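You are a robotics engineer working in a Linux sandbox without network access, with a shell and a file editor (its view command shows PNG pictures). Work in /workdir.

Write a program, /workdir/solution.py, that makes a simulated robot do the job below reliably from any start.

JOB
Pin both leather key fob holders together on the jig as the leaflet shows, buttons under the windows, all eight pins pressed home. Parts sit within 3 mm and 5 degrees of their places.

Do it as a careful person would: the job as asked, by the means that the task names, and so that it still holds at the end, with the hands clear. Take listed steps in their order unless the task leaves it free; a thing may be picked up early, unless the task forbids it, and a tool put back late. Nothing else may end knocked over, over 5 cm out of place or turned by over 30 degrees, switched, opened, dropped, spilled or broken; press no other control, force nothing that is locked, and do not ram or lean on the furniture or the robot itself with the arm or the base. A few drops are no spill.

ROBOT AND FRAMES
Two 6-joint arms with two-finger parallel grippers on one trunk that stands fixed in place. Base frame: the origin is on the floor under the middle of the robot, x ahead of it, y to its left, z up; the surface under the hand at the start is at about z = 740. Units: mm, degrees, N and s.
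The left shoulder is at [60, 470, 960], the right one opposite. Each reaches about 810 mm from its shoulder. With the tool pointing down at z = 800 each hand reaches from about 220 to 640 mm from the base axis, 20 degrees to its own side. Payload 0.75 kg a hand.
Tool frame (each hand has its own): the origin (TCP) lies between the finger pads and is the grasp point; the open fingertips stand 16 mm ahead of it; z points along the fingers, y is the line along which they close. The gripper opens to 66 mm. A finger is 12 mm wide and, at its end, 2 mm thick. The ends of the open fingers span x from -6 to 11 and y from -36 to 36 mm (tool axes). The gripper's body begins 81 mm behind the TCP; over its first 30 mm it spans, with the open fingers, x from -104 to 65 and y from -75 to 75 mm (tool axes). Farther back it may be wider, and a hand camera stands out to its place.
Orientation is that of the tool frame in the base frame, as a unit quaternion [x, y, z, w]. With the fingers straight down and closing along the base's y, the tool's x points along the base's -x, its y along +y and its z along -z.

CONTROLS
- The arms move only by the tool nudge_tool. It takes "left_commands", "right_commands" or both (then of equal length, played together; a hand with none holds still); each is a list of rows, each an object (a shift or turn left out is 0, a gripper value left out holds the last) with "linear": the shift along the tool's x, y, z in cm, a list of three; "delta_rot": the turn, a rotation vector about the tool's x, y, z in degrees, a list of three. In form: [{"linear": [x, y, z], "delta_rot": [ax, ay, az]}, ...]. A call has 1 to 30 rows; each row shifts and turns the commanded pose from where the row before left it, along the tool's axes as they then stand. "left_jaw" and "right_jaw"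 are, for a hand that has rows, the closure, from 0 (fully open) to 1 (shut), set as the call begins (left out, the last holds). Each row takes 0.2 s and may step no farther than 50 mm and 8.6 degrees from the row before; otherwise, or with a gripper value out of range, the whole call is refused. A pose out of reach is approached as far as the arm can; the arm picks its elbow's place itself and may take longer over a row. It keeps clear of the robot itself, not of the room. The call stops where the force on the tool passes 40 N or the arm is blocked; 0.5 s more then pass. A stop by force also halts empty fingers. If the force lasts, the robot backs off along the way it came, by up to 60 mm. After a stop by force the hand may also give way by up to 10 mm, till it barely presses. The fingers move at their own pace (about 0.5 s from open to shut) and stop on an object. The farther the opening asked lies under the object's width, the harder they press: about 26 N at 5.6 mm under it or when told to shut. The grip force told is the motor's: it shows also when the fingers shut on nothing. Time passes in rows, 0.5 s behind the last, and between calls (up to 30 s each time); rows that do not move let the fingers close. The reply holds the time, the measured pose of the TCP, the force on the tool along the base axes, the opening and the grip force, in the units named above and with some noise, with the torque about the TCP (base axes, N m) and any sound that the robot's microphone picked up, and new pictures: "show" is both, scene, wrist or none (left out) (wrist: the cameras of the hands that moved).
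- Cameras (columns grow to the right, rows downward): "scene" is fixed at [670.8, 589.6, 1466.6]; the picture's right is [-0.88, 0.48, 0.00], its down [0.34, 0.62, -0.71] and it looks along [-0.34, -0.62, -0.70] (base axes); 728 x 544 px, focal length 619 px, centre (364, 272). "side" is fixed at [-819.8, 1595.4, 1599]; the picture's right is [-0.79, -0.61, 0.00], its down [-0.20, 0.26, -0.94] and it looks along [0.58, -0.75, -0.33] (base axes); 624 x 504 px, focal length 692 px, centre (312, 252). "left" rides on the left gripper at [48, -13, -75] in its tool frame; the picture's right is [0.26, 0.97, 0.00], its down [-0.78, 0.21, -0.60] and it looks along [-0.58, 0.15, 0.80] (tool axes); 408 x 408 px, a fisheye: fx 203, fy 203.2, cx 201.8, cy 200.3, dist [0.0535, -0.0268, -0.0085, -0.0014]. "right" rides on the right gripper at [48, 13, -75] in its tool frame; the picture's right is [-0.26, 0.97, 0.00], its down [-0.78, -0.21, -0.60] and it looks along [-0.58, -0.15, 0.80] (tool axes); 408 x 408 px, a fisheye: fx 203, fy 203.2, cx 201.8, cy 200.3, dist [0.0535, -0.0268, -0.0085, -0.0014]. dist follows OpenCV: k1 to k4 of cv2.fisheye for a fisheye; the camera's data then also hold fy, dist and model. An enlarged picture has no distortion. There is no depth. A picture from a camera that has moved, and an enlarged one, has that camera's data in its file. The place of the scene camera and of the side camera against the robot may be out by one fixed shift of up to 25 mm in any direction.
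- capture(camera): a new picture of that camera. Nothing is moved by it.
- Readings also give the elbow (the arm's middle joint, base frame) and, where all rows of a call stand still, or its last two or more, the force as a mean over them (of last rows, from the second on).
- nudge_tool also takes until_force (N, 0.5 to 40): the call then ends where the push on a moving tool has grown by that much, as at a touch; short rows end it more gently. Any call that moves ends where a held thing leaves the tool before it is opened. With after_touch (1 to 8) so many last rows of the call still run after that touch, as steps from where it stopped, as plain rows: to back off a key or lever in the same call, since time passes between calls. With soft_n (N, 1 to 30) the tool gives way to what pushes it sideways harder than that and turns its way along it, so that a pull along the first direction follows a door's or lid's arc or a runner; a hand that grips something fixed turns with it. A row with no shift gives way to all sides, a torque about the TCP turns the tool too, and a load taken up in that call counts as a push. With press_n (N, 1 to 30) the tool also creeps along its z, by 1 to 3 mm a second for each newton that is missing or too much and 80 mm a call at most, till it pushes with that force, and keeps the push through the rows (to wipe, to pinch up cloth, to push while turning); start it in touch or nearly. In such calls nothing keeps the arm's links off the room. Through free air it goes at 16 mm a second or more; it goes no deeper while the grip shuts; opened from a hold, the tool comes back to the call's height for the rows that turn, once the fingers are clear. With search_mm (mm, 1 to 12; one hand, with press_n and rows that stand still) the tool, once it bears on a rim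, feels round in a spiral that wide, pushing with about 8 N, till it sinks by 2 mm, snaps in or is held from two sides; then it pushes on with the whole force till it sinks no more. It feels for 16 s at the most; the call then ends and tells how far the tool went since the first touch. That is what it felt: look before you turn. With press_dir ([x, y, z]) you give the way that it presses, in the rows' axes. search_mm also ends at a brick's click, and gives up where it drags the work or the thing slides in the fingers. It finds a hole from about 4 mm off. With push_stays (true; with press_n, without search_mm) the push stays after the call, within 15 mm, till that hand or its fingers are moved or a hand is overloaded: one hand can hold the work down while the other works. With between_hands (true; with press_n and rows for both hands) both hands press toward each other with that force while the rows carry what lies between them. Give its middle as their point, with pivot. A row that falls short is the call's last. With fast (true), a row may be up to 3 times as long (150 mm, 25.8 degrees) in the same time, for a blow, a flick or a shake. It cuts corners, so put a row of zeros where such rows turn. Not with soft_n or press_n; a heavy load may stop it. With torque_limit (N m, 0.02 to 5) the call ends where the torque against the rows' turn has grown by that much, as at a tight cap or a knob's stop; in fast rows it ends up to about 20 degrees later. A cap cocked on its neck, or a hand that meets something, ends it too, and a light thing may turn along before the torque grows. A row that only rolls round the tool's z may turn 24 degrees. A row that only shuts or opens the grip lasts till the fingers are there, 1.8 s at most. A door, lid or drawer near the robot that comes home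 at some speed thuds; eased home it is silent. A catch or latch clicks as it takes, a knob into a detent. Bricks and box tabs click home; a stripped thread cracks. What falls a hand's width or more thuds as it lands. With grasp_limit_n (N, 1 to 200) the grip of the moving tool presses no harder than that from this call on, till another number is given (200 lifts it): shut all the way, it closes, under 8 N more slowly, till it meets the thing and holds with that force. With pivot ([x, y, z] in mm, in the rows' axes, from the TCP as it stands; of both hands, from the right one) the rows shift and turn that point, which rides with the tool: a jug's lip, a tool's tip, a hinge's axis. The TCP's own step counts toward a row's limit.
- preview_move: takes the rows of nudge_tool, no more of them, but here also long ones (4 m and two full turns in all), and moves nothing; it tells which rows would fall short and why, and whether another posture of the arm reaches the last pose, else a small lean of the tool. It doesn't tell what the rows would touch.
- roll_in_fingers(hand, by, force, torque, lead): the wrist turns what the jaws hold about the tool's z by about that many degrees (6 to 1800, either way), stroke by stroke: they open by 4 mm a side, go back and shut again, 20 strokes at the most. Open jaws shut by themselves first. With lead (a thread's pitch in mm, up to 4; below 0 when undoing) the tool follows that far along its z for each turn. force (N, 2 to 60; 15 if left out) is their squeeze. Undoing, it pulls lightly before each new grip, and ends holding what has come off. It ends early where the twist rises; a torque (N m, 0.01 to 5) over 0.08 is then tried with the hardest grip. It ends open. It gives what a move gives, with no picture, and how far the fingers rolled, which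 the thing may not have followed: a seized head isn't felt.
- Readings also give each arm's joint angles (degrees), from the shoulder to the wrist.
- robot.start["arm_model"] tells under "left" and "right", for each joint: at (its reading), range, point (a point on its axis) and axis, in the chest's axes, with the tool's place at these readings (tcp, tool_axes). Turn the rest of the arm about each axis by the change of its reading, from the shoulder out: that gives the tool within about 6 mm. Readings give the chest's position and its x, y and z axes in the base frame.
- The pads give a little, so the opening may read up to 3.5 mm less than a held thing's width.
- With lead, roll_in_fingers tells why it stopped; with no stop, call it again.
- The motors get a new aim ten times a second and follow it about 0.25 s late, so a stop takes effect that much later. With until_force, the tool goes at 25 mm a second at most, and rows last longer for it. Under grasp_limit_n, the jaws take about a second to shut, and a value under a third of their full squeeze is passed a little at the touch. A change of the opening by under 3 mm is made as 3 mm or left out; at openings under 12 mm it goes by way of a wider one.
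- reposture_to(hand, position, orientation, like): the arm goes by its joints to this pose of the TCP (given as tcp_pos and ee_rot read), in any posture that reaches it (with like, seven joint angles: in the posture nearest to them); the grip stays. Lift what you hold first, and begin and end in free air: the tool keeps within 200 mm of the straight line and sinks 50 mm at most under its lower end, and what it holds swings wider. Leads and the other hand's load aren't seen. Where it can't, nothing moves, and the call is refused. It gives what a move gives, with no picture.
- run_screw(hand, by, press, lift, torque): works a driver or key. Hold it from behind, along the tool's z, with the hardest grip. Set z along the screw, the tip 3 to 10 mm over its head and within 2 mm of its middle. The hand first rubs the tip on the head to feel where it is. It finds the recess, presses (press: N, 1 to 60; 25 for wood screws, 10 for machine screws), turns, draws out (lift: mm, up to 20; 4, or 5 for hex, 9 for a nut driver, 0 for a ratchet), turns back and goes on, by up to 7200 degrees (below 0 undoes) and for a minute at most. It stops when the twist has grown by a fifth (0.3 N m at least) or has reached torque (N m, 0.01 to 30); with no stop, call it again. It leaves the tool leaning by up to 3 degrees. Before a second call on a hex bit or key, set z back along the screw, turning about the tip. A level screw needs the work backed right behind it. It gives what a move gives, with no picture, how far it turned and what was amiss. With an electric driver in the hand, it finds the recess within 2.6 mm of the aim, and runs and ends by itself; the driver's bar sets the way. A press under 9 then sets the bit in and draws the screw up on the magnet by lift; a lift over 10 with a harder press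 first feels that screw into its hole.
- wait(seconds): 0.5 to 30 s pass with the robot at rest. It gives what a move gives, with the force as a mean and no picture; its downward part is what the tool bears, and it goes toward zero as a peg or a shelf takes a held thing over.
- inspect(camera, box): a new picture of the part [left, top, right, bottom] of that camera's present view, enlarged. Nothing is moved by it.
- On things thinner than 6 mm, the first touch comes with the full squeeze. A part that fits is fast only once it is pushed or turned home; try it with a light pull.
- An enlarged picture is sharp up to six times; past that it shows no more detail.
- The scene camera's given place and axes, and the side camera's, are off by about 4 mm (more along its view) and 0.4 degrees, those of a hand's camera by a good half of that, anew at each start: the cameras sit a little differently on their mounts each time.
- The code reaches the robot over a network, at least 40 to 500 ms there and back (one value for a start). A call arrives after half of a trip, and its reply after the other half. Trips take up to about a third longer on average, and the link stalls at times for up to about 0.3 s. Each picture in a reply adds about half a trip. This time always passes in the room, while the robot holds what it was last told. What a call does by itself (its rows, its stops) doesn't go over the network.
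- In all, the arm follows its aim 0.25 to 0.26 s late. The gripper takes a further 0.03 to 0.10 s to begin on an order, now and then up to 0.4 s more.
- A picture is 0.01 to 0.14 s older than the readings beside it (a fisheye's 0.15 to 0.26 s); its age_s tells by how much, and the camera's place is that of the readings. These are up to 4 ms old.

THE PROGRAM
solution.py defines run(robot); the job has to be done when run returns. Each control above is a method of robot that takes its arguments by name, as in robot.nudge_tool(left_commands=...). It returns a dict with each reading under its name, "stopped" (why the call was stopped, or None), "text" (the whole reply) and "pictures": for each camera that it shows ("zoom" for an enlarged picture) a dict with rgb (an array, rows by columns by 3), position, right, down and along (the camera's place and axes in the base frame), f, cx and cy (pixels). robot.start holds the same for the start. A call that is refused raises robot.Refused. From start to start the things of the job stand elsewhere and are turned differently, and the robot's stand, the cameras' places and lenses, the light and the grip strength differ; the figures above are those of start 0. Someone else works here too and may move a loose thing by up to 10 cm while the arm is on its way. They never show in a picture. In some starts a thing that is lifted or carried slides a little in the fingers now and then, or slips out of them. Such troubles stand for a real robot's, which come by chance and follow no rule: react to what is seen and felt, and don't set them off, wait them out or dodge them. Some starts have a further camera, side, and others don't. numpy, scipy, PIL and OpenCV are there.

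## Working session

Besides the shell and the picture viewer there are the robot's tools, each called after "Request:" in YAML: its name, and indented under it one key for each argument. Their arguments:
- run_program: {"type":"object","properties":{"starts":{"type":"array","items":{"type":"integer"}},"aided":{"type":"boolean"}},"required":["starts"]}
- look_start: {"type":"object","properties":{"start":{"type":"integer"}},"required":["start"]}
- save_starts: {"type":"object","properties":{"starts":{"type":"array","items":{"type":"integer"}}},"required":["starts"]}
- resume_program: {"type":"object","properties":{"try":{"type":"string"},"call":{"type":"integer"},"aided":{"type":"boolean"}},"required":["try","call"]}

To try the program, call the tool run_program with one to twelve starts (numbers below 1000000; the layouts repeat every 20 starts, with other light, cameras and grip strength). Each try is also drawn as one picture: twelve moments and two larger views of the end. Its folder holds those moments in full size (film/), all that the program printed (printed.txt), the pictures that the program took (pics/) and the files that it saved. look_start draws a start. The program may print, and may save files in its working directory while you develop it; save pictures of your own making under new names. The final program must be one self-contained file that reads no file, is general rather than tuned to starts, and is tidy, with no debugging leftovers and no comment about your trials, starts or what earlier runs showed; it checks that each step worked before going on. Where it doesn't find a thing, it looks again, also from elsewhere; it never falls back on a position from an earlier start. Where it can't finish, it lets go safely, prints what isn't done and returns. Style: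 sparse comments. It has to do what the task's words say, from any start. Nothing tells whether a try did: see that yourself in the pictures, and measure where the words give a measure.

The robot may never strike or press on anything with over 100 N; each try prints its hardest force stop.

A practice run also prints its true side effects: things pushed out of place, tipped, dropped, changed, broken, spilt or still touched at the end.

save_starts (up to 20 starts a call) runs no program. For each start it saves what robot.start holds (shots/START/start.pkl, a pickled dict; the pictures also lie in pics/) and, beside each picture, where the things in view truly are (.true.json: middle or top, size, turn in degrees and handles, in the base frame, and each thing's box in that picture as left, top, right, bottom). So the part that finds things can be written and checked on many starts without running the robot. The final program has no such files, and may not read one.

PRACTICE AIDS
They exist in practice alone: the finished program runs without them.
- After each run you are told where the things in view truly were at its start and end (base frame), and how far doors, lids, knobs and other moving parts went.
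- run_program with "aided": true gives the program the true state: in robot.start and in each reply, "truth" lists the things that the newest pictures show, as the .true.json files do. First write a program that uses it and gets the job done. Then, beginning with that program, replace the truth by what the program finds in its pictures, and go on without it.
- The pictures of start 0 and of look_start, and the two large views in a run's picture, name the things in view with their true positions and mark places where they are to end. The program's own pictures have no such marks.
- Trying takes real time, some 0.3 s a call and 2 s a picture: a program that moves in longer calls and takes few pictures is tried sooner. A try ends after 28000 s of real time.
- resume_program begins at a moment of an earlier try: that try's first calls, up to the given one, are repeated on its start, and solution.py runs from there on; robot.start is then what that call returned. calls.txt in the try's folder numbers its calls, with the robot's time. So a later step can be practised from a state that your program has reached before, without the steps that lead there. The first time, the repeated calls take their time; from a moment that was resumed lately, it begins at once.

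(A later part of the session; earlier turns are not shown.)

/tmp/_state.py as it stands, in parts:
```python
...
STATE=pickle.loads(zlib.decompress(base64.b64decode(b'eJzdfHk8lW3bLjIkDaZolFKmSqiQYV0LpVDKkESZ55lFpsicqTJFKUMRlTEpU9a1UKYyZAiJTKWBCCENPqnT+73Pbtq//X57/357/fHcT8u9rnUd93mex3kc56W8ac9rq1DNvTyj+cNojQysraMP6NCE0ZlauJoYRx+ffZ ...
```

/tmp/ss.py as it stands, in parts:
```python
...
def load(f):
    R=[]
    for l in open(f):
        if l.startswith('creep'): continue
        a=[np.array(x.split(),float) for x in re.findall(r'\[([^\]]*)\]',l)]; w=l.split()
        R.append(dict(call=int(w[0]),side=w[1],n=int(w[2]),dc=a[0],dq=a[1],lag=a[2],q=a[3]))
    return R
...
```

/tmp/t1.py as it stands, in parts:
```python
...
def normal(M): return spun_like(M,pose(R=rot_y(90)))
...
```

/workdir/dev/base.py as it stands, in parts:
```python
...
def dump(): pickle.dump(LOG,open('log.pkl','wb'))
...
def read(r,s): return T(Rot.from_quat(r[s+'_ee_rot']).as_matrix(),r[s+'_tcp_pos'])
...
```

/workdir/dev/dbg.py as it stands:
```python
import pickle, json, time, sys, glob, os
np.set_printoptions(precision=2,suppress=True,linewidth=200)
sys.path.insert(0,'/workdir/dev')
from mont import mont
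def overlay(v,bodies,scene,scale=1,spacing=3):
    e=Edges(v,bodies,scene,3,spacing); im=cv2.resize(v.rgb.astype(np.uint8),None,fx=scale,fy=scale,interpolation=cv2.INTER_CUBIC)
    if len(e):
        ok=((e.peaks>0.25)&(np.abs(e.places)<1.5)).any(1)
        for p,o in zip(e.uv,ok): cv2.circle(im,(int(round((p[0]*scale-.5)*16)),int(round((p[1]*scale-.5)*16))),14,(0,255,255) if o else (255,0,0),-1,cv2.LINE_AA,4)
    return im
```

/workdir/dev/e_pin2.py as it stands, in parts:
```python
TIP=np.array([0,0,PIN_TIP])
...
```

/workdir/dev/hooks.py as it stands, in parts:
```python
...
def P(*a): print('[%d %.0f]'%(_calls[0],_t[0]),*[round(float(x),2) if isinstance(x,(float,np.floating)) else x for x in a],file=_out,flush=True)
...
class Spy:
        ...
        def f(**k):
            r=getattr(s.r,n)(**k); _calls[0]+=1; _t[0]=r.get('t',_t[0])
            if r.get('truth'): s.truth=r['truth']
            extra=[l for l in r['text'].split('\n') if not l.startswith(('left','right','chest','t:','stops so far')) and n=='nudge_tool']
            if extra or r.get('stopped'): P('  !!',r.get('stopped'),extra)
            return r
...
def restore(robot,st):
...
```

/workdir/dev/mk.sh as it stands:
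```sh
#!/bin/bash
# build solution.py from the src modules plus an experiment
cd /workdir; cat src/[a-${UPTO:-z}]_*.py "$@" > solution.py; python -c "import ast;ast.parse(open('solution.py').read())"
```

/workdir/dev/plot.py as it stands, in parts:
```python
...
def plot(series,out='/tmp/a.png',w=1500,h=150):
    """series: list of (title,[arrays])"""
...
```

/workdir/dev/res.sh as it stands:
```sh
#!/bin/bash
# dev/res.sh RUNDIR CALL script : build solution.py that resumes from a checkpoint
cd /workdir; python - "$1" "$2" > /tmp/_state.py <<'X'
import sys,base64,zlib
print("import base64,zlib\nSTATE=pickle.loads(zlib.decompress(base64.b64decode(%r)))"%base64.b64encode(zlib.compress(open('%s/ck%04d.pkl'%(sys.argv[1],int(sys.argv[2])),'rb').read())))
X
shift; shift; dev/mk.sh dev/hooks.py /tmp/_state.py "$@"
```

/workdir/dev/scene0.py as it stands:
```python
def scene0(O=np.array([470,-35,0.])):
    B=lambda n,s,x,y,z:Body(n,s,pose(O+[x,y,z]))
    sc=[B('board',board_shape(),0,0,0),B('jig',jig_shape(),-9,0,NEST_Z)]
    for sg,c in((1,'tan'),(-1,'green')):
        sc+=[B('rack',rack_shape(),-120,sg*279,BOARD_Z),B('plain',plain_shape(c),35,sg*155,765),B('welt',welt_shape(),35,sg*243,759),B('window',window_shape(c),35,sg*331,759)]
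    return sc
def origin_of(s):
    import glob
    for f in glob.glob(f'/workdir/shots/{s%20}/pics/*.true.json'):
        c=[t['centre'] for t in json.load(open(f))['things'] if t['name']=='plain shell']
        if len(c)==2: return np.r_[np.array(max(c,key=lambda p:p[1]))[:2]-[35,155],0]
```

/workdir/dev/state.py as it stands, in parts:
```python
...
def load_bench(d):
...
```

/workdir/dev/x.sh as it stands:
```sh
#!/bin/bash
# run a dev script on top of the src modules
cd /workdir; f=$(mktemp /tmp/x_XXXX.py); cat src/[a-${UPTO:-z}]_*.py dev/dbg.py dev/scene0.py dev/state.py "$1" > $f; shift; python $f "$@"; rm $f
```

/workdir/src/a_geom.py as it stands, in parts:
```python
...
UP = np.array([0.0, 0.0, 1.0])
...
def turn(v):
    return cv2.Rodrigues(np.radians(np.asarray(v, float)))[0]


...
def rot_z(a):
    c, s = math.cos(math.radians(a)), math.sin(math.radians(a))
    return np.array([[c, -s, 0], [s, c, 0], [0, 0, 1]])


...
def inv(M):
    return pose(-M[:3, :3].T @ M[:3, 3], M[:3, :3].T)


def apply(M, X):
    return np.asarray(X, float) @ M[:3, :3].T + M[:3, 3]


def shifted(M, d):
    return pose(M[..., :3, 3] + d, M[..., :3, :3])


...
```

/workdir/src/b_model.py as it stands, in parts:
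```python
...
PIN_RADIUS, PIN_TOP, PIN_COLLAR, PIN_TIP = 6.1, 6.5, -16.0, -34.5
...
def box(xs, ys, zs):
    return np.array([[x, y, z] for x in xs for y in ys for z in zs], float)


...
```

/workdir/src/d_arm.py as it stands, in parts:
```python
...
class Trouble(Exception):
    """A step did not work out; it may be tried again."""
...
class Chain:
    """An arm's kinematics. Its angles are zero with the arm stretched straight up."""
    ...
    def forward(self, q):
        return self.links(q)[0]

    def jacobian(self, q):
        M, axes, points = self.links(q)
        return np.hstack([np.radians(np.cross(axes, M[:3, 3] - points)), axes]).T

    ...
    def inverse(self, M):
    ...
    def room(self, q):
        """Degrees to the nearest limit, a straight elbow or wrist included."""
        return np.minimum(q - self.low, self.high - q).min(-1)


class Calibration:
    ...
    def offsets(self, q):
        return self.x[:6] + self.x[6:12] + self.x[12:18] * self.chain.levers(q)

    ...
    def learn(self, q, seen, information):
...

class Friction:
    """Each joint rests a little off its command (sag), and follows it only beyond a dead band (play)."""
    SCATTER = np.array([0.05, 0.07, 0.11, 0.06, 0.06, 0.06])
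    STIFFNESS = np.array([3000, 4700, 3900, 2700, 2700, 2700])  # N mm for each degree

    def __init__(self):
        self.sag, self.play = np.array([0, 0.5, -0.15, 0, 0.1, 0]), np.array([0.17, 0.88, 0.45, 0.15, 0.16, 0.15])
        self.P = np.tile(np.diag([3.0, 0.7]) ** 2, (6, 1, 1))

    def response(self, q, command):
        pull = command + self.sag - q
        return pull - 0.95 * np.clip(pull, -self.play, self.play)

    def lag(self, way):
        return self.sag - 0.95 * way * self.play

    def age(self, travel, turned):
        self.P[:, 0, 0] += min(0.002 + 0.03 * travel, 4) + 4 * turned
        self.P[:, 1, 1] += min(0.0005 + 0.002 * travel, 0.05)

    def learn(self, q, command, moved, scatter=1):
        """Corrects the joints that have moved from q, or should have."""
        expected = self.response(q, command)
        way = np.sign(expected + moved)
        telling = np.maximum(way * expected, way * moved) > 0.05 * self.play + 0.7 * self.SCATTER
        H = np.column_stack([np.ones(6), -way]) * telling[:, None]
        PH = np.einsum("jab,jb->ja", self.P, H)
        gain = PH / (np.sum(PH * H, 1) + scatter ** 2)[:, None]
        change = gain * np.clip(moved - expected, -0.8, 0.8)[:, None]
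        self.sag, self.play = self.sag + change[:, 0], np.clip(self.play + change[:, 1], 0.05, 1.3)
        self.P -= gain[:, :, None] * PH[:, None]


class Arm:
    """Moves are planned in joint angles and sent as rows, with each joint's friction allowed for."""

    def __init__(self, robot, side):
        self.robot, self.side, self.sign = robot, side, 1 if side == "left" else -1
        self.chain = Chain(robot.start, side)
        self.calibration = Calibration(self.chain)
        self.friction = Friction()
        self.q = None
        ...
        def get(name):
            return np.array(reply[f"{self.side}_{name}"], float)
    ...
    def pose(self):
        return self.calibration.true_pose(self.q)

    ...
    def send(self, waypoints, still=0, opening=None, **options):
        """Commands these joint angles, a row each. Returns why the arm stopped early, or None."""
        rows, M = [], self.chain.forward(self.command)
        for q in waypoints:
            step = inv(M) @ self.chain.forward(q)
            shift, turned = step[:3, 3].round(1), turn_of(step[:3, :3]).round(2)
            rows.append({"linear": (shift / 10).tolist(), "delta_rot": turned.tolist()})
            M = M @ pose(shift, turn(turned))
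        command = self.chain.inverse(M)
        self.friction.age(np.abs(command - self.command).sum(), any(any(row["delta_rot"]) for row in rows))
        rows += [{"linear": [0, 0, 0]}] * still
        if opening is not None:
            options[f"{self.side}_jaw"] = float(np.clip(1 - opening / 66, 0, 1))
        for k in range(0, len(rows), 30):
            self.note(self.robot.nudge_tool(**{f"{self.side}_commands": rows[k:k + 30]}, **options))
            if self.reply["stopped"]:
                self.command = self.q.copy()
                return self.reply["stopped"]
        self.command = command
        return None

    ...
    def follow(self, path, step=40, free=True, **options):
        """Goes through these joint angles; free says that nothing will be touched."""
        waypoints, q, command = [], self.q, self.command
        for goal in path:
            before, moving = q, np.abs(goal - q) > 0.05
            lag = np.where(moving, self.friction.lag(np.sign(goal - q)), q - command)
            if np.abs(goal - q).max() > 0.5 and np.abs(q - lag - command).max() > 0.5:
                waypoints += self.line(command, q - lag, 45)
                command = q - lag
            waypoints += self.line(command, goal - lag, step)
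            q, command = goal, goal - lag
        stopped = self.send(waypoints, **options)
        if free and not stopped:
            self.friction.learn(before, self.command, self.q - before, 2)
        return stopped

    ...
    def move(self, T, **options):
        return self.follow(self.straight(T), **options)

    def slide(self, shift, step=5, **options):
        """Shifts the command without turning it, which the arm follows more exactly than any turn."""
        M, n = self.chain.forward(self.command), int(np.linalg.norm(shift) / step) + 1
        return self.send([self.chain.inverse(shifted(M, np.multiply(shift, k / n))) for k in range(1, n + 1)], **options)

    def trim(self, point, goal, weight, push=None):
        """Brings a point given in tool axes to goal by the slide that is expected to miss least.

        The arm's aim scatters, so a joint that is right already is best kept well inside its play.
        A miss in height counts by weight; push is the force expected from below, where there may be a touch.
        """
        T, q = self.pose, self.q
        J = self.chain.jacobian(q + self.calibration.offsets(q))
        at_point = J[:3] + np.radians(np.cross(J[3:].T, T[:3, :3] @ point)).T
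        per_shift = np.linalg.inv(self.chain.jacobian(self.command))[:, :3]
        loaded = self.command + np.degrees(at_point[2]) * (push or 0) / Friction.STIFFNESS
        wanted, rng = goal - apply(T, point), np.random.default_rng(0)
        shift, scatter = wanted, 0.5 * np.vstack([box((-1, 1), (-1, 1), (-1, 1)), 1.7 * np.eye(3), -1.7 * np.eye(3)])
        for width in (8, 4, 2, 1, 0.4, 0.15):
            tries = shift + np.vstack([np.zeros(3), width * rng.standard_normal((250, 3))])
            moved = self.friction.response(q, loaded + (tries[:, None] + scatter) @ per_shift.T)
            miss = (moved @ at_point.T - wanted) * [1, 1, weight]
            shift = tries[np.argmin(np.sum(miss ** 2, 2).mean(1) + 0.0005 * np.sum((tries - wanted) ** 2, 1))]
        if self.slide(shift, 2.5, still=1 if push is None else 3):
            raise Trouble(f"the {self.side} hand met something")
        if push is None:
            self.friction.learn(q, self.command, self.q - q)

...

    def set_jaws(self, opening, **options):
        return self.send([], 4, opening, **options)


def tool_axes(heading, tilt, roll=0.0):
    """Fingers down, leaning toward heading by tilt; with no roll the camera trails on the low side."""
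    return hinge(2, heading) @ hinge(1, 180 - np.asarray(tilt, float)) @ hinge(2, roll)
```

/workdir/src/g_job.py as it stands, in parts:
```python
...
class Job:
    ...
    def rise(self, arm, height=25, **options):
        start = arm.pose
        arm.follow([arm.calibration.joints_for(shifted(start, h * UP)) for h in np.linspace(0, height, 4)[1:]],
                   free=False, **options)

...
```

```bash
cd /workdir; cat > dev/e_noise.py <<'X'
def run(robot):
    job=restore(robot,STATE); b=job.bench; log=[]
    try:
        arm=job.active; T=arm.pose; TIP=np.array([0,0,PIN_TIP]); tip=apply(arm.hold,TIP)
        def rec(tag): log.append((tag,arm.q.copy(),arm.command.copy(),apply(arm.pose,tip),arm.force.copy()))
        job.rise(arm,100); top=arm.pose
        for tag,n,L,rows in (('a',24,2.0,1),('b',24,2.0,5),('c',12,6.0,1),('d',30,0.7,1)):
            arm.move(shifted(top,10*UP)); arm.move(top); arm.slide(-4*UP); rec('0')
            for k in range(n):
                M=arm.chain.forward(arm.command)
                arm.send([arm.chain.inverse(shifted(M,-L*UP*(j+1)/rows)) for j in range(rows)]); rec(tag)
        # joint space steps
        arm.move(shifted(top,10*UP)); arm.move(top); arm.slide(-4*UP); rec('0')
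        for k in range(24):
            M=arm.chain.forward(arm.command)
            arm.send([arm.chain.inverse(shifted(M,-2*UP)@pose(R=rot_z(0.02*(-1)**k)))]); rec('r')
        for k in range(3):
            arm.move(shifted(top,10*UP)); arm.move(top); arm.slide(-4*UP); rec('0')
            arm.send([],1,press_n=3,press_dir=(arm.read[:3,:3].T@-UP).round(3).tolist()); P(arm.reply['text'][-300:]); rec('p')
            arm.command=arm.chain.inverse(shifted(arm.chain.forward(arm.command),-80*UP))
    except Exception: P(traceback.format_exc())
    pickle.dump(log,open('log.pkl','wb'))
X
dev/res.sh runs/027_start1 603 dev/e_noise.py
```

```text
(no output)
```

Request:
resume_program:
  try: "runs/027_start1"
  call: 603
  aided: true

```text
start 1: the program ran to its end; ended at 1024 s after 142 calls; force stops 0; side effects: fob pin green is still touched; picture: runs/032_start1/film.png
truly, at the start (base frame, mm): plain shell middle [505.0, 120.0, 763.0], turned 0.0 degrees; car remote middle [407.0, 118.0, 761.0], turned 128.0 degrees; ring welt middle [488.0, 208.0, 761.0], turned 0.0 degrees; window shell middle [505.0, 296.0, 765.0], turned 0.0 degrees; plain shell middle [505.0, -190.0, 763.0], turned 0.0 degrees; car remote middle [370.0, -185.0, 761.0], turned 0.0 degrees; ring welt middle [489.0, -278.0, 761.0], turned 0.0 degrees; window shell middle [505.0, -366.0, 765.0], turned 0.0 degrees; stitching pin middle [325.0, -29.0, 758.0], turned 43.0 degrees; stitching pin middle [295.0, -31.0, 746.0], turned 76.0 degrees; stitching pin middle [377.0, 297.0, 758.0], turned -39.0 degrees; stitching pin middle [321.0, 257.0, 758.0], turned -34.0 degrees; stitching pin middle [350.0, -106.0, 758.0], turned 59.0 degrees; stitching pin middle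 [347.0, -221.0, 758.0], turned 72.0 degrees; stitching pin middle [377.0, -224.0, 758.0], turned 66.0 degrees; stitching pin middle [295.0, -311.0, 750.0], turned -36.0 degrees
truly, at the end (base frame, mm): plain shell middle [461.0, 21.0, 783.0], turned 0.0 degrees; car remote middle [461.0, 22.0, 791.0], turned 1.0 degrees; ring welt middle [444.0, 22.0, 790.0], turned 0.0 degrees; window shell middle [461.0, 21.0, 798.0], turned 1.0 degrees; plain shell middle [461.0, -91.0, 783.0], turned 1.0 degrees; car remote middle [460.0, -90.0, 791.0], turned 0.0 degrees; ring welt middle [444.0, -90.0, 790.0], turned 0.0 degrees; window shell middle [461.0, -91.0, 798.0], turned 0.0 degrees; stitching pin middle [325.0, -29.0, 758.0], turned 43.0 degrees; stitching pin middle [295.0, -31.0, 746.0], turned 76.0 degrees; stitching pin middle [377.0, 297.0, 758.0], turned -39.0 degrees; stitching pin middle [321.0, 257.0, 758.0], turned -34.0 degrees; stitching pin middle [495.0, -72.0, 1034.0], turned -154.0 degrees; stitching pin middle [347.0, -221.0, 758.0], turned 72.0 degrees; stitching pin middle [377.0, -224.0, 758.0], turned 66.0 degrees; stitching pin middle [294.0, -310.0, 750.0], turned -41.0 degrees
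```

```bash
cd /workdir; head -12 runs/032_start1/dbg.txt | cut -c1-200; python - <<'X'
import pickle,numpy as np,sys
sys.path.insert(0,'dev'); from plot import plot
np.set_printoptions(precision=2,suppress=True,linewidth=200)
L=pickle.load(open('runs/032_start1/log.pkl','rb'))
P=np.array([l[3] for l in L]); T=[l[0] for l in L]; lag=np.array([l[1]-l[2] for l in L])
for t in 'abcdr':
    i=[k for k,x in enumerate(T) if x==t]; d=P[i]-P[i[0]-1]; 
    print(t,'mean',d[:,:2].mean(0),'sd',d[:,:2].std(0),'step sd',np.diff(P[i],axis=0).std(0)/1.414,'lag sd',lag[i].std(0),'lag',lag[i].mean(0))
for k,x in enumerate(T):
    if x=='p': print('press',P[k]-P[k-1],lag[k-1])
plot([('x',[P[:,0]]),('y',[P[:,1]]),('z',[P[:,2]])]+[('lag%d'%j,[lag[:-6,j]]) for j in range(4)],h=110,w=1200)
X
```

```text
[737 1012] gap: 10.5
right_gripper_force: 32.9
right_joint angles: [53.2, 29.2, 0.0, 92.5, -74.2, 39.2, -80.5]
right_elbow: [178.9, -311.0, 1193.2]
right joints allow a turn about the tool's z of: [250.0, -90.0]
chest position: [-0.1, -0.1, 960.1]
chest axes: [[1.0, 0.0, 0.0], [0.0, 1.0, 0.0], [0.0, 0.0, 1.0]]
[741 1017] gap: 10.5
right_gripper_force: 32.8
right_joint angles: [53.3, 22.9, 0.0, 88.0, -62.2, 43.3, -96.7]
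right_elbow: [162.9, -332.1, 1212.8]
right joints allow a turn about the tool's z of: [270.0, -80.0]
a mean [-0.4 -0.5] sd [0.46 0.34] step sd [0.2  0.15 0.52] lag sd [0.04 0.08 0.05 0.07 0.05 0.08] lag [-0.03 -0.48 -0.28  0.22  0.09 -0.31]
b mean [-1.41  0.07] sd [0.66 0.29] step sd [0.24 0.25 0.7 ] lag sd [0.02 0.07 0.08 0.1  0.05 0.11] lag [-0.1  -0.4  -0.44  0.82  0.35 -0.96]
c mean [-0.39  0.09] sd [0.27 0.26] step sd [0.18 0.2  0.76] lag sd [0.06 0.09 0.08 0.1  0.04 0.13] lag [ 0.05 -0.49 -0.02 -0.53  0.1   0.53]
d mean [-0.86 -0.34] sd [0.47 0.27] step sd [0.15 0.12 0.4 ] lag sd [0.04 0.08 0.07 0.08 0.08 0.12] lag [-0.21 -0.36 -0.34  0.34  0.16 -0.29]
r mean [-0.79 -0.09] sd [0.26 0.25] step sd [0.11 0.15 0.35] lag sd [0.01 0.08 0.12 0.09 0.03 0.12] lag [ 0.07 -0.4  -0.38  0.1   0.36 -0.19]
press [-0.21 -0.08 -0.83] [-0.09 -0.35 -0.45  0.34  0.1  -0.43]
press [ 0.13  0.16 -1.65] [ -0.3   -7.29  -5.38  12.95   4.6  -17.16]
press [-0.12 -0.32 -1.24] [ -0.05 -10.91 -13.37  23.99  11.24 -32.67]
```

View /tmp/a.png

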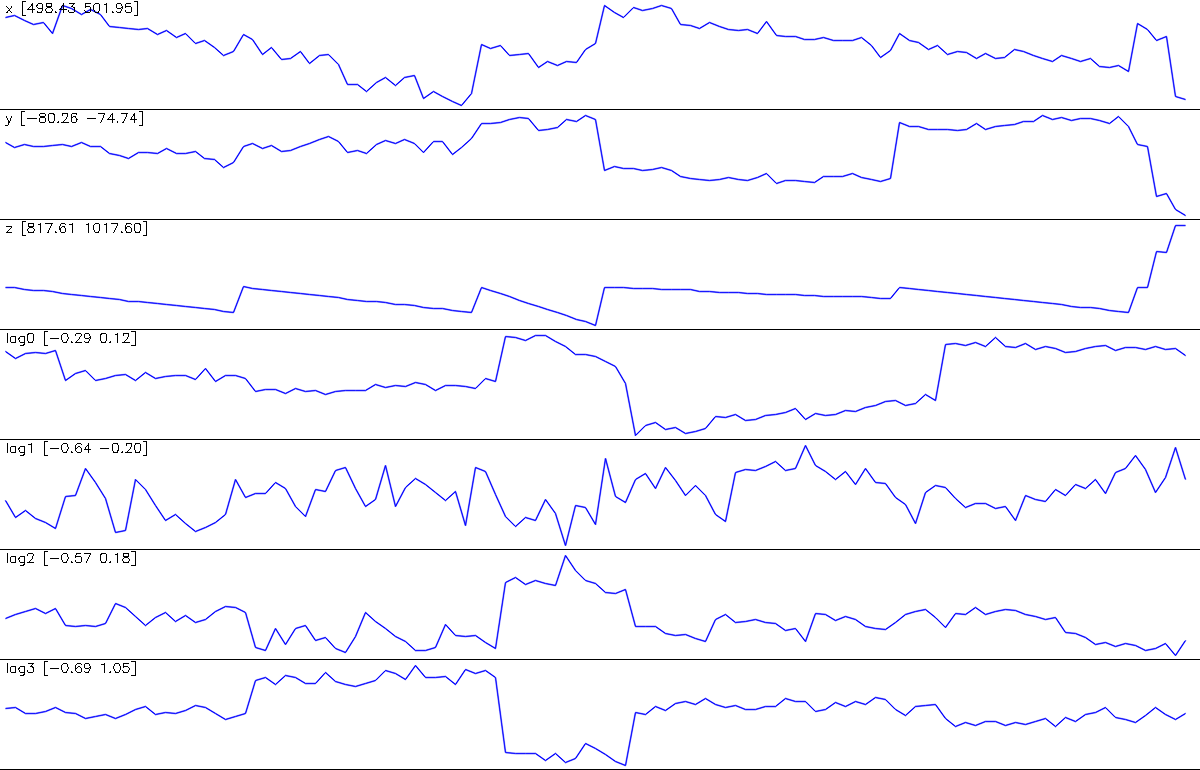

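```bash
cd /workdir; cat > dev/armsim.py <<'X'
class SimRobot:
    """Dead bands and aim noise, no contact"""
    def __init__(s,seed):
        s.start=pickle.load(open('/workdir/shots/1/start.pkl','rb')); s.rng=np.random.default_rng(seed); s.calls=0; s.path=[]
    def setup(s,side,q):
        r=s.rng; s.side=side; s.chain=Chain(s.start,side); s.q=q.copy(); s.M=s.chain.forward(q); s.dp=np.zeros(3); s.dr=np.zeros(3)
        s.play=np.array([0.15,0.85,0.43,0.16,0.18,0.17])*r.uniform(0.75,1.25,6); s.sag=np.array([0,0.4,-0.1,0,0,0])+r.normal(0,[.03,.1,.1,.03,.1,.03]); s.z=np.zeros(6); s.c=q.copy(); s.q=q+s.sag
        s.start.update(s.reading())
    def reading(s):
        T=s.chain.forward(s.q); a=(s.q-s.chain.zeros)*s.chain.signs; k=s.side+'_'
        return {k+'finger_gap':10,k+'ft_force':[0,0,0],k+'tcp_pos':T[:3,3].round(1),k+'ee_rot':Rotation.from_matrix(T[:3,:3]).as_quat().round(3),k+'joint angles':np.insert(a,2,0).round(1),'stopped':None}
    def wait(s,**k): return s.reading()
    def nudge_tool(s,**k):
        s.calls+=1; s.path=[]; rows=k[s.side+'_commands']
        if any(any(r['linear']) for r in rows): s.dp=s.rng.normal(0,0.35,3)
        if any(np.abs(r.get('delta_rot',0)).max()>0.05 for r in rows): s.dr=s.rng.normal(0,0.25,3)
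        for r in rows:
            s.M=s.M@pose(np.array(r['linear'])*10,turn(r.get('delta_rot',[0,0,0])))
            c=s.chain.inverse(pose(s.M[:3,3]+s.dp,turn(s.dr)@s.M[:3,:3]))
            for t in (.25,.5,.75,1):
                ct=s.c+(c-s.c)*t; 
                s.z=np.clip(s.z+(c-s.c)/4,-s.play,s.play); s.q=ct+s.sag-0.95*s.z; s.path.append(s.q)
            s.c=c
        return s.reading()
def scenarios():
    b=load_bench('runs/012_start1'); out=[]; rng=np.random.default_rng(1); arm=b.arms[1]
    while len(out)<60:
        pin=len(out)%2; at=np.array([rng.uniform(420,600),rng.uniform(-200,50),800.])
        R=tool_axes(rng.uniform(-30,110),rng.uniform(45,60) if pin else rng.uniform(10,40),180 if pin or rng.random()<.7 else 0)
        point=np.array([3.5,0,13])+R.T@[0,0,-34.5 if pin else 0]; T=pose(at-R@point,R)
        if min(arm.chain.room(arm.chain.inverse(shifted(T,h*UP))) for h in (0,40))>12: out.append((T,point))
    return out
X
python - <<'X'
p='src/d_arm.py'; s=open(p).read()
old=s[s.index("    def trim("):s.index("    def set_jaws(")]
new='''    def trim(self, point, goal, weight, onward=0.0, push=None):
        """Brings a point given in tool axes to goal by the slide that is expected to miss least.

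        A miss in height counts by weight. Swerving on the way counts too, and so, by onward, does the
        swerve that a further descent would begin with. Where there may be a touch, push is its force.
        """
        T, q, friction = self.pose, self.q, self.friction
        J = self.chain.jacobian(q + self.calibration.offsets(q))
        at_point = J[:3] + np.radians(np.cross(J[3:].T, T[:3, :3] @ point)).T
        per_shift = np.linalg.inv(self.chain.jacobian(self.command))[:, :3]
        loaded = self.command + np.degrees(at_point[2]) * (push or 0) / friction.STIFFNESS
        wanted, rng = goal - apply(T, point), np.random.default_rng(0)
        shift, scatter = wanted, 0.4 * np.vstack([box((-1, 1), (-1, 1), (-1, 1)), 1.7 * np.eye(3), -1.7 * np.eye(3)])
        for width in (8, 4, 2, 1, 0.4, 0.15):
            tries = shift + np.vstack([np.zeros(3), width * rng.standard_normal((250, 3))])
            step = (tries[:, None] + scatter) @ per_shift.T
            moved = friction.response(q, loaded + step)
            halfway = friction.response(q, loaded + step / 2) - moved / 2
            further = friction.response(q + moved, loaded + step - 3 * per_shift[:, 2])
            misses = [(moved @ at_point.T - wanted) * [1, 1, weight], SWERVE * halfway @ at_point.T,
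                      onward * (further @ at_point.T + 3 * UP) * [1, 1, FZ]]
            cost = sum(np.sum(miss ** 2, 2).mean(1) for miss in misses) + 0.0005 * np.sum((tries - wanted) ** 2, 1)
            shift = tries[np.argmin(cost)]
        if self.slide(shift, 5, still=1 if push is None else 3):
            raise Trouble(f"the {self.side} hand met something")
        if push is None:
            friction.learn(q, self.command, self.q - q)

    def sink(self, point, goal, push=None):
        """Lowers the point to goal without turning back, steering as it goes. Returns the miss."""
        for _ in range(12):
            miss = apply(self.pose, point) - goal
            if miss[2] < 0.7:
                break
            self.trim(point, goal + max(0.6 * miss[2] - 1.2, 0) * UP, 0.5 if miss[2] > 3 else 0.8, ONWARD, push)
        return apply(self.pose, point) - goal

    def home_in(self, point, goal, tolerance, slack=1.5, push=None, tries=14):
        """Trims till the point is at goal, within slack mm in height. Returns whether it got there."""
        for n in range(tries + 1):
            miss = apply(self.pose, point) - goal
            level = abs(miss[2]) < slack
            if level and np.abs(miss[:2]).max() < tolerance:
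                return True
            if n < tries:
                self.trim(point, goal, 0.35 if level else 1.2, 0, push)
        return False

'''
s=s.replace(old,new); open(p,'w').write(s)
X
cat > /tmp/t3.py <<'X'
exec(open('/workdir/dev/armsim.py').read())
np.set_printoptions(precision=2,suppress=True,linewidth=200)
S=scenarios()
def test():
    res=[]
    for k,(T,point) in enumerate(S*2):
        r=SimRobot(k); ch=Chain(r.start,'right'); r.setup('right',ch.inverse(shifted(T,[-20,-30,60]))); arm=Arm(r,'right'); rng=r.rng
        goal=apply(T,point)
        arm.move(shifted(T,np.r_[rng.normal(0,1.5,2),22]))
        arm.move(shifted(T,14*UP)); c0=r.calls
        arm.sink(point,goal+5*UP); goal=goal+np.r_[rng.normal(0,.25,2),0]
        m=arm.sink(point,goal+1.2*UP); c=r.calls-c0; worst=0
        for d in (2,4.5,7,10):
            arm.trim(point,goal-d*UP,0.8,ONWARD,0)
            P=np.array([apply(ch.forward(q),point) for q in r.path])-goal; worst=max(worst,np.hypot(*P[:,:2].T).max())
        res.append((np.hypot(*m[:2]),m[2],c,worst,(apply(arm.pose,point)-goal)[2]+10))
    res=np.array(res); pc=lambda a:np.percentile(a,[50,90,98])
    return 'gate %s z %s calls %s worst %s zend %s'%(pc(res[:,0]),np.percentile(res[:,1],[2,50,98]),pc(res[:,2]),pc(res[:,3]),pc(res[:,4]))
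for SWERVE,ONWARD,FZ in ((0,0,0),(0.5,0.7,0.3),(0.5,1.5,0.3),(1,1,0.6)): print(SWERVE,ONWARD,FZ,test())
X
time dev/x.sh /tmp/t3.py
```

```text
0 0 0 gate [0.43 0.92 1.3 ] z [-1.12  0.22  0.92] calls [ 5. 12. 16.] worst [1.52 2.38 2.86] zend [0.01 0.86 1.48]
0.5 0.7 0.3 gate [0.47 0.98 1.2 ] z [-1.2   0.23  1.08] calls [ 6.   10.2  17.62] worst [1.3  2.38 3.1 ] zend [-0.02  0.97  1.55]
0.5 1.5 0.3 gate [0.69 1.32 1.62] z [-1.22  0.15  0.69] calls [ 5.    8.1  13.62] worst [1.34 2.43 3.15] zend [0.02 0.94 1.57]
1 1 0.6 gate [0.87 1.66 2.01] z [-1.24  0.11  2.85] calls [ 5.   10.1  19.62] worst [1.45 2.58 3.05] zend [0.18 1.17 1.92]
real	0m45.497s
user	0m44.945s
sys	0m0.540s
```

```bash
cd /workdir; cat > /tmp/t4.py <<'X'
exec(open('/workdir/dev/armsim.py').read())
np.set_printoptions(precision=2,suppress=True,linewidth=200)
q0=np.array([53,45,84,-85,38,-66.]); point=np.array([3.5,0,13])
out=[]
for k in range(20):
    r=SimRobot(k); r.setup('right',q0); arm=Arm(r,'right'); tip=point+arm.pose[:3,:3].T@[0,0,-34.5]
    arm.move(shifted(arm.pose,-10*UP)); arm.slide(-4*UP); P=[]
    for n in range(20): arm.slide(-2*UP); P.append(apply(arm.pose,tip))
    out.append(np.diff(P,axis=0).std(0)/1.414)
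print('steady',np.mean(out,0))
S=scenarios(); out=[]
for k,(T,point) in enumerate(S):
    r=SimRobot(k); ch=Chain(r.start,'right'); r.setup('right',ch.inverse(shifted(T,[-20,-30,60]))); arm=Arm(r,'right'); goal=apply(T,point)
    arm.move(shifted(T,22*UP)); arm.move(shifted(T,14*UP)); m0=apply(arm.pose,point)-goal; P=[]
    for n in range(8): arm.slide(-2.5*UP); P.append(apply(arm.pose,point)-goal)
    P=np.array(P)[:,:2]; w=np.hypot(*(P[4:]-P[3]).T).max(); out.append((np.hypot(*m0[:2]),np.hypot(*(P[3]-m0[:2])),w))
    if w>1.2: print(ch.inverse(T).round(),'rate',np.linalg.inv(ch.jacobian(ch.inverse(T)))[:,2]*-1,w)
print(np.percentile(out,[50,90,98],axis=0))
X
time dev/x.sh /tmp/t4.py
```

```text
steady [0.13 0.17 0.6 ]
[  42.   64.   46.  -20.   59. -118.] rate [ 0.    0.09  0.03 -0.02 -0.11  0.05] 2.38504483074091
[  37.   54.   64.  -17.   55. -111.] rate [-0.    0.1   0.03 -0.03 -0.12  0.05] 1.508225339390831
[ 41.  57.  58.  15.  53. 130.] rate [-0.    0.09  0.03  0.02 -0.12 -0.04] 1.5879088809398407
[ 43.  56.  71. -92.  26. -70.] rate [ 0.    0.12 -0.01 -0.23  0.    0.26] 1.2086176089365972
[ 47.  54.  63. -10.  44.  27.] rate [ 0.    0.1   0.03 -0.02 -0.12  0.03] 1.7687281956803318
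[ 63.  63.  50. -49.  72. -74.] rate [ 0.    0.1   0.02 -0.03 -0.07  0.09] 1.8424446366060334
[[0.9  0.95 0.75]
 [1.84 1.86 1.18]
 [2.7  2.85 1.83]]
real	0m2.024s
user	0m2.099s
sys	0m0.111s
```

```bash
cd /workdir; python - <<'X'
p='src/d_arm.py'; s=open(p).read()
old=s[s.index("class Friction:"):s.index("class Arm:")]
new='''class Friction:
    """Each joint rests a little off its command (sag), and follows it only beyond a dead band (play).

    Each move misses its aim by a new small shift, and each turn leaves a small error till the next.
    A Kalman filter learns the sags, the plays and that error.
    """
    STIFFNESS = np.array([3000, 4700, 3900, 2700, 2700, 2700])  # N mm for each degree
    SHIFT_ERROR, TURN_ERROR = 0.35, 0.25

    def __init__(self):
        self.x = np.array([0, 0.4, -0.1, 0, 0, 0, 0.15, 0.85, 0.43, 0.16, 0.18, 0.17, 0, 0, 0])
        self.P = np.diag(np.r_[0.05, 0.2, 0.15, 0.08, 0.15, 0.05, 0.25 * self.x[6:12], 0, 0, 0] ** 2)
        self.gearing = np.zeros((6, 6))

    def response(self, q, command, x=None):
        x = self.x if x is None else x
        pull, play = command + x[..., :6] + x[..., 12:] @ self.gearing[:, 3:].T - q, np.abs(x[..., 6:12])
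        return pull - 0.95 * np.clip(pull, -play, play)

    def lag(self, way):
        return self.x[:6] - 0.95 * way * self.x[6:12]

    def samples(self, n, rng):
        """States that may be the true one, and the errors of joint angles that a move may bring."""
        z = rng.standard_normal((n // 2, 18))
        z = np.vstack([z, -z]) / np.sqrt(np.mean(z ** 2, 0))
        x = self.x + z[:, :15] @ np.linalg.cholesky(self.P + 1e-9 * np.eye(15)).T
        return x, self.SHIFT_ERROR * z[:, 15:] @ self.gearing[:, :3].T

    def age(self, jacobian, travel, turned):
        self.gearing = np.linalg.inv(jacobian)
        drift = np.array([0.2, 1, 1, 0.6, 0.6, 0.2, 0.2, 1, 0.6, 0.3, 0.3, 0.2, 0, 0, 0])
        self.P += np.diag(drift ** 2) * (1e-5 + min(4e-5 * travel, 0.004))
        if turned:
            self.x[12:], self.P[12:], self.P[:, 12:] = 0, 0, 0
            self.P[12:, 12:] = self.TURN_ERROR ** 2 * np.eye(3)

    def learn(self, q, command, moved):
        """Learns from the joints that have moved from q, or should have."""
        expected = self.response(q, command)
        way = np.sign(expected + moved)
        least = 0.05 * self.x[6:12] + 0.04
        H = np.hstack([np.eye(6), -0.95 * np.diag(way), self.gearing[:, 3:]])
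        noise = self.SHIFT_ERROR ** 2 * self.gearing[:, :3] @ self.gearing[:, :3].T
        noise += np.diag(np.where(way * moved > least, 0.03, np.where(way * expected > least, 0.07, 100)) ** 2)
        gain = self.P @ H.T @ np.linalg.inv(H @ self.P @ H.T + noise)
        self.x += gain @ np.clip(q + moved - command - H @ self.x, -1.5, 1.5)
        self.x[6:12] = np.clip(self.x[6:12], 0.05, 1.4)
        self.P -= gain @ H @ self.P


'''
s=s.replace(old,new)
s=s.replace('''        self.friction.age(np.abs(command - self.command).sum(), any(any(row["delta_rot"]) for row in rows))
''','''        self.friction.age(self.chain.jacobian(command), np.abs(command - self.command).sum(),
                          any(any(row["delta_rot"]) for row in rows))
''')
s=s.replace("self.friction.learn(before, self.command, self.q - before, 2)","self.friction.learn(before, self.command, self.q - before)")
old=s[s.index("        per_shift = np.linalg.inv(self.chain.jacobian(self.command))"):s.index("        if self.slide(shift, 5,")]
new='''        per_shift = np.linalg.inv(self.chain.jacobian(self.command))[:, :3]
        loaded = self.command + np.degrees(at_point[2]) * (push or 0) / friction.STIFFNESS
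        wanted, rng = goal - apply(T, point), np.random.default_rng(0)
        shift, (states, errors) = wanted, friction.samples(20, rng)
        for width in (8, 4, 2, 1, 0.4, 0.15):
            tries = shift + np.vstack([np.zeros(3), width * rng.standard_normal((150, 3))])
            step = (tries @ per_shift.T)[:, None]
            moved = friction.response(q, loaded + step + errors, states)
            halfway = friction.response(q, loaded + (step + errors) / 2, states) - moved / 2
            further = friction.response(q + moved, loaded + step - 3 * per_shift[:, 2], states)
            misses = [(moved @ at_point.T - wanted) * [1, 1, weight], SWERVE * halfway @ at_point.T,
                      onward * (further @ at_point.T + 3 * UP) * [1, 1, FZ]]
            cost = sum(np.sum(miss ** 2, 2).mean(1) for miss in misses) + 0.0005 * np.sum((tries - wanted) ** 2, 1)
            shift = tries[np.argmin(cost)]
'''
s=s.replace(old,new); open(p,'w').write(s)
X
cat >> /tmp/t3.py <<'X'
print('oracle')
_age=Friction.age
def age(self,J,*a):
    _age(self,J,*a)
Friction.learn=lambda self,*a:(self.x.__setitem__(slice(None),np.r_[R[0].sag,R[0].play,R[0].dr]),self.P.__imul__(0))
R=[None]; _setup=SimRobot.setup
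def setup(s,*a): R[0]=s; _setup(s,*a)
SimRobot.setup=setup
for SWERVE,ONWARD,FZ in ((0,0,0),(0.5,0.7,0.3)): print(SWERVE,ONWARD,FZ,test())
X
time dev/x.sh /tmp/t3.py
```

```text
0 0 0 gate [0.4  0.78 0.93] z [-1.1   0.26  1.01] calls [ 5. 14. 15.] worst [1.28 2.29 3.01] zend [-0.04  0.96  1.35]
0.5 0.7 0.3 gate [0.51 0.92 1.37] z [-0.95  0.24  5.11] calls [ 5.   14.   21.72] worst [1.16 2.41 2.94] zend [-0.03  0.88  1.37]
0.5 1.5 0.3 gate [0.52 1.14 1.5 ] z [-0.71  0.28  2.85] calls [ 5.   11.1  17.24] worst [1.23 2.46 3.34] zend [0.1  1.05 1.71]
1 1 0.6 gate [0.7 1.7 2.5] z [-1.06  0.28  1.32] calls [ 5. 10. 16.] worst [1.44 2.43 3.91] zend [0.07 0.97 2.28]
oracle
0 0 0 gate [0.85 1.52 2.27] z [-0.32  4.03  9.99] calls [24. 24. 24.] worst [1.93 2.95 3.49] zend [3.52 5.18 5.97]
0.5 0.7 0.3 gate [0.81 1.9  2.66] z [-0.98  2.55  9.66] calls [24. 24. 24.] worst [1.74 2.67 3.2 ] zend [3.58 5.08 6.33]
real	1m18.835s
user	1m18.274s
sys	0m0.714s
```

```bash
cd /workdir; sed -i 's/s.c=q.copy(); s.q=q+s.sag/s.c=q.copy(); s.q=q.copy(); s.z=s.sag.clip(-s.play,s.play)/' dev/armsim.py; cat > /tmp/t4.py <<'X'
exec(open('/workdir/dev/armsim.py').read())
np.set_printoptions(precision=2,suppress=True,linewidth=200)
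S=scenarios(); SWERVE,ONWARD,FZ=0.5,0.7,0.3
for k,(T,point) in list(enumerate(S))[:4]:
    r=SimRobot(k); ch=Chain(r.start,'right'); r.setup('right',ch.inverse(shifted(T,[-20,-30,60]))); arm=Arm(r,'right'); goal=apply(T,point)
    print(ch.inverse(T).round(),'rate',np.linalg.inv(ch.jacobian(ch.inverse(T)))[:,2]*-1)
    arm.move(shifted(T,22*UP)); arm.move(shifted(T,14*UP))
    for h in (8,5,2.5,0,-2.5,-5,-7.5):
        M=r.M; arm.trim(point,goal+h*UP,0.8,ONWARD); f=arm.friction
        print(h,apply(arm.pose,point)-goal,'slide',r.M[:3,3]-M[:3,3],'dp',r.dp,'z',(r.z/r.play).round(1)[:5],'est',((arm.command+f.x[:6]+f.gearing[:,3:]@f.x[12:]-arm.q)/f.x[6:12]).round(1)[:5])
X
time dev/x.sh /tmp/t4.py
```

```text
[  51.   64.   47.  -15.   46. -148.] rate [-0.    0.09  0.02 -0.03 -0.11  0.04]
8 [ 0.03 -0.16  7.55] slide [ 0.5  -0.55 -5.23] dp [ 0.32  0.03 -0.26] z [-1.   1.   1.   0.1 -1. ] est [-0.9  0.9  1.   0.  -0.8]
5 [-0.58 -0.54  5.04] slide [-0.28  0.07 -2.77] dp [-0.32 -0.16  0.08] z [-0.6  1.   1.  -1.  -1. ] est [-0.8  1.1  0.5 -0.4 -0.5]
2.5 [-0.79 -0.85  2.45] slide [-0.17 -0.43 -2.5 ] dp [-0.35 -0.07 -0.06] z [-0.6  1.   1.  -1.  -1. ] est [-1.   1.   0.5 -1.  -0.4]
0 [0.5  0.4  0.52] slide [0.58 3.79 1.3 ] dp [0.19 0.08 0.12] z [ 0.4  1.  -1.   0.3  1. ] est [ 0.3  0.9 -0.6  0.1  0.8]
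-2.5 [ 0.23  0.25 -1.96] slide [-1.26 -1.34 -6.06] dp [-0.23 -0.05  0.27] z [ 0.7  1.   1.  -1.  -1. ] est [ 0.4  1.   0.8 -1.3 -0.9]
-5 [ 0.02  0.14 -4.46] slide [ 0.05 -0.66 -2.68] dp [ 0.52 -0.44  0.53] z [-0.2  1.   1.  -1.  -1. ] est [ 0.1  1.   1.1 -1.7 -1.3]
-7.5 [-0.1   0.03 -8.07] slide [ 0.5  -0.65 -2.59] dp [0.47 0.27 0.09] z [-0.4  1.   0.7 -1.  -1. ] est [-0.6  0.8  1.4 -1.3 -1.5]
[ 48.  54.  75. -94.  26. -67.] rate [ 0.    0.12 -0.01 -0.24  0.01  0.26]
8 [0.15 0.61 9.22] slide [ 0.09  0.01 -6.99] dp [-0.95 -0.66 -0.06] z [ 0.3  1.  -0.3 -1.  -0.8] est [ 0.2  1.  -0.9  0.2 -0.8]
5 [0.06 0.6  4.69] slide [ 0.19 -0.06 -3.22] dp [-0.15  0.07  0.08] z [ 0.1  1.  -1.  -1.  -0.9] est [ 0.   0.9 -0.7 -1.8 -0.9]
2.5 [-0.52  0.16  4.12] slide [0.03 0.02 5.71] dp [ 0.74 -0.39 -0.13] z [-0.7  0.4 -1.   1.  -1. ] est [ 0.   0.2 -0.6  0.5 -0.7]
0 [-0.76 -0.02  1.81] slide [ -3.21  -5.23 -13.15] dp [0.71 0.23 0.23] z [-1.   1.   1.  -1.  -0.4] est [-0.5  0.9  1.5 -2.4 -0.3]
-2.5 [-0.84 -0.81 -2.19] slide [ 0.78 -0.09 -3.82] dp [-0.18 -0.58  0.06] z [-1.   1.   1.  -1.  -0.3] est [-0.8  1.   0.6 -0.2 -0.6]
-5 [-0.25 -0.51 -5.38] slide [2.55 3.14 1.05] dp [ 0.04 -0.43 -0.24] z [-0.9  1.  -1.   1.  -0.8] est [-0.6  0.9 -1.1  1.5 -0.8]
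-7.5 [ 0.07 -0.04 -7.39] slide [-0.37  1.24 -2.03] dp [-0.03 -0.33 -0.03] z [ 0.1  1.  -1.   0.6 -0. ] est [ 0.4  1.  -1.   0.7  0. ]
[  50.   56.   61.  -24.   54. -106.] rate [ 0.    0.1   0.03 -0.04 -0.11  0.06]
8 [-0.02  0.18  8.46] slide [ 0.88 -1.24 -6.23] dp [-0.35  0.27  0.72] z [ 0.3  1.   1.  -1.  -1. ] est [ 0.1  1.   1.  -0.9 -1.2]
5 [-0.51 -0.4   4.07] slide [ 0.6  -0.75 -3.15] dp [-0.57 -0.61 -0.53] z [-0.8  1.   1.  -1.  -1. ] est [-0.6  1.   0.6 -0.6 -0.2]
2.5 [-0.61 -0.81  2.04] slide [-0.22 -0.48 -2.09] dp [0.29 0.05 0.38] z [-1.   1.   0.7 -1.  -1. ] est [-0.5  0.9  1.  -1.2 -1.4]
0 [-0.3  -0.61 -0.65] slide [ 0.18 -0.06 -2.62] dp [0.25 0.07 0.1 ] z [-1.   1.   0.7 -1.  -1. ] est [-0.6  0.9  1.  -1.  -1.3]
-2.5 [-0.1  -0.4  -3.14] slide [-0.11  0.   -2.41] dp [-0.06  0.3  -0.4 ] z [-0.6  1.   0.9 -1.  -1. ] est [-0.5  0.8  1.1 -1.  -1. ]
-5 [-0.   -0.3  -4.24] slide [ 0.09  0.07 -2.34] dp [-0.15  0.09  0.63] z [-0.7  1.   1.  -1.  -1. ] est [-0.5  1.   1.  -1.1 -1.2]
-7.5 [-0.3  -0.6  -7.64] slide [-0.04 -0.01 -2.6 ] dp [-0.27 -0.38 -0.2 ] z [-0.8  1.   1.  -1.  -1. ] est [-0.5  1.   0.7 -0.9 -0.5]
[ 61.  55.  71. -71.  41. -76.] rate [-0.    0.12  0.   -0.13 -0.04  0.17]
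8 [-0.39  0.42  8.6 ] slide [ 0.01 -1.78 -6.5 ] dp [-0.06  0.19  0.68] z [ 0.5  1.   1.  -1.  -1. ] est [ 0.3  1.   1.  -1.4 -1.1]
5 [-0.57  0.28  5.1 ] slide [ 0.06 -0.22 -3.2 ] dp [-0.09 -0.09  0.35] z [ 0.3  1.   1.  -1.  -1. ] est [ 0.1  1.   0.9 -0.8 -0.8]
2.5 [-0.55 -0.04  2.6 ] slide [ 1.31 -1.22 -2.49] dp [-0.31 -0.1   0.31] z [-1.  1.  1. -1. -1.] est [-1.2  1.   0.8 -0.6 -1. ]
0 [-0.17 -0.25  0.  ] slide [-0.14 -0.35 -2.51] dp [0.2  0.03 0.23] z [-1.  1.  1. -1. -1.] est [-0.9  0.9  1.  -1.1 -1. ]
-2.5 [-0.28 -0.75 -3.  ] slide [ 0.07 -0.01 -2.34] dp [-0.99  0.36 -0.34] z [ 0.1  1.   1.  -1.  -1. ] est [-0.8  0.9  0.9 -0.6 -1. ]
-5 [-0.51  0.19 -4.49] slide [2.49 4.31 3.2 ] dp [-0.58  0.1   0.25] z [-0.4  1.  -1.   1.   1. ] est [-1.   1.  -1.   1.1  0.9]
-7.5 [ 0.12  0.11 -7.34] slide [-1.5  -1.11 -5.68] dp [-0.16 -0.38  0.01] z [-0.3  1.   0.2 -1.  -1. ] est [-0.3  1.   0.1 -0.7 -0.9]
real	0m0.709s
user	0m0.854s
sys	0m0.036s
```

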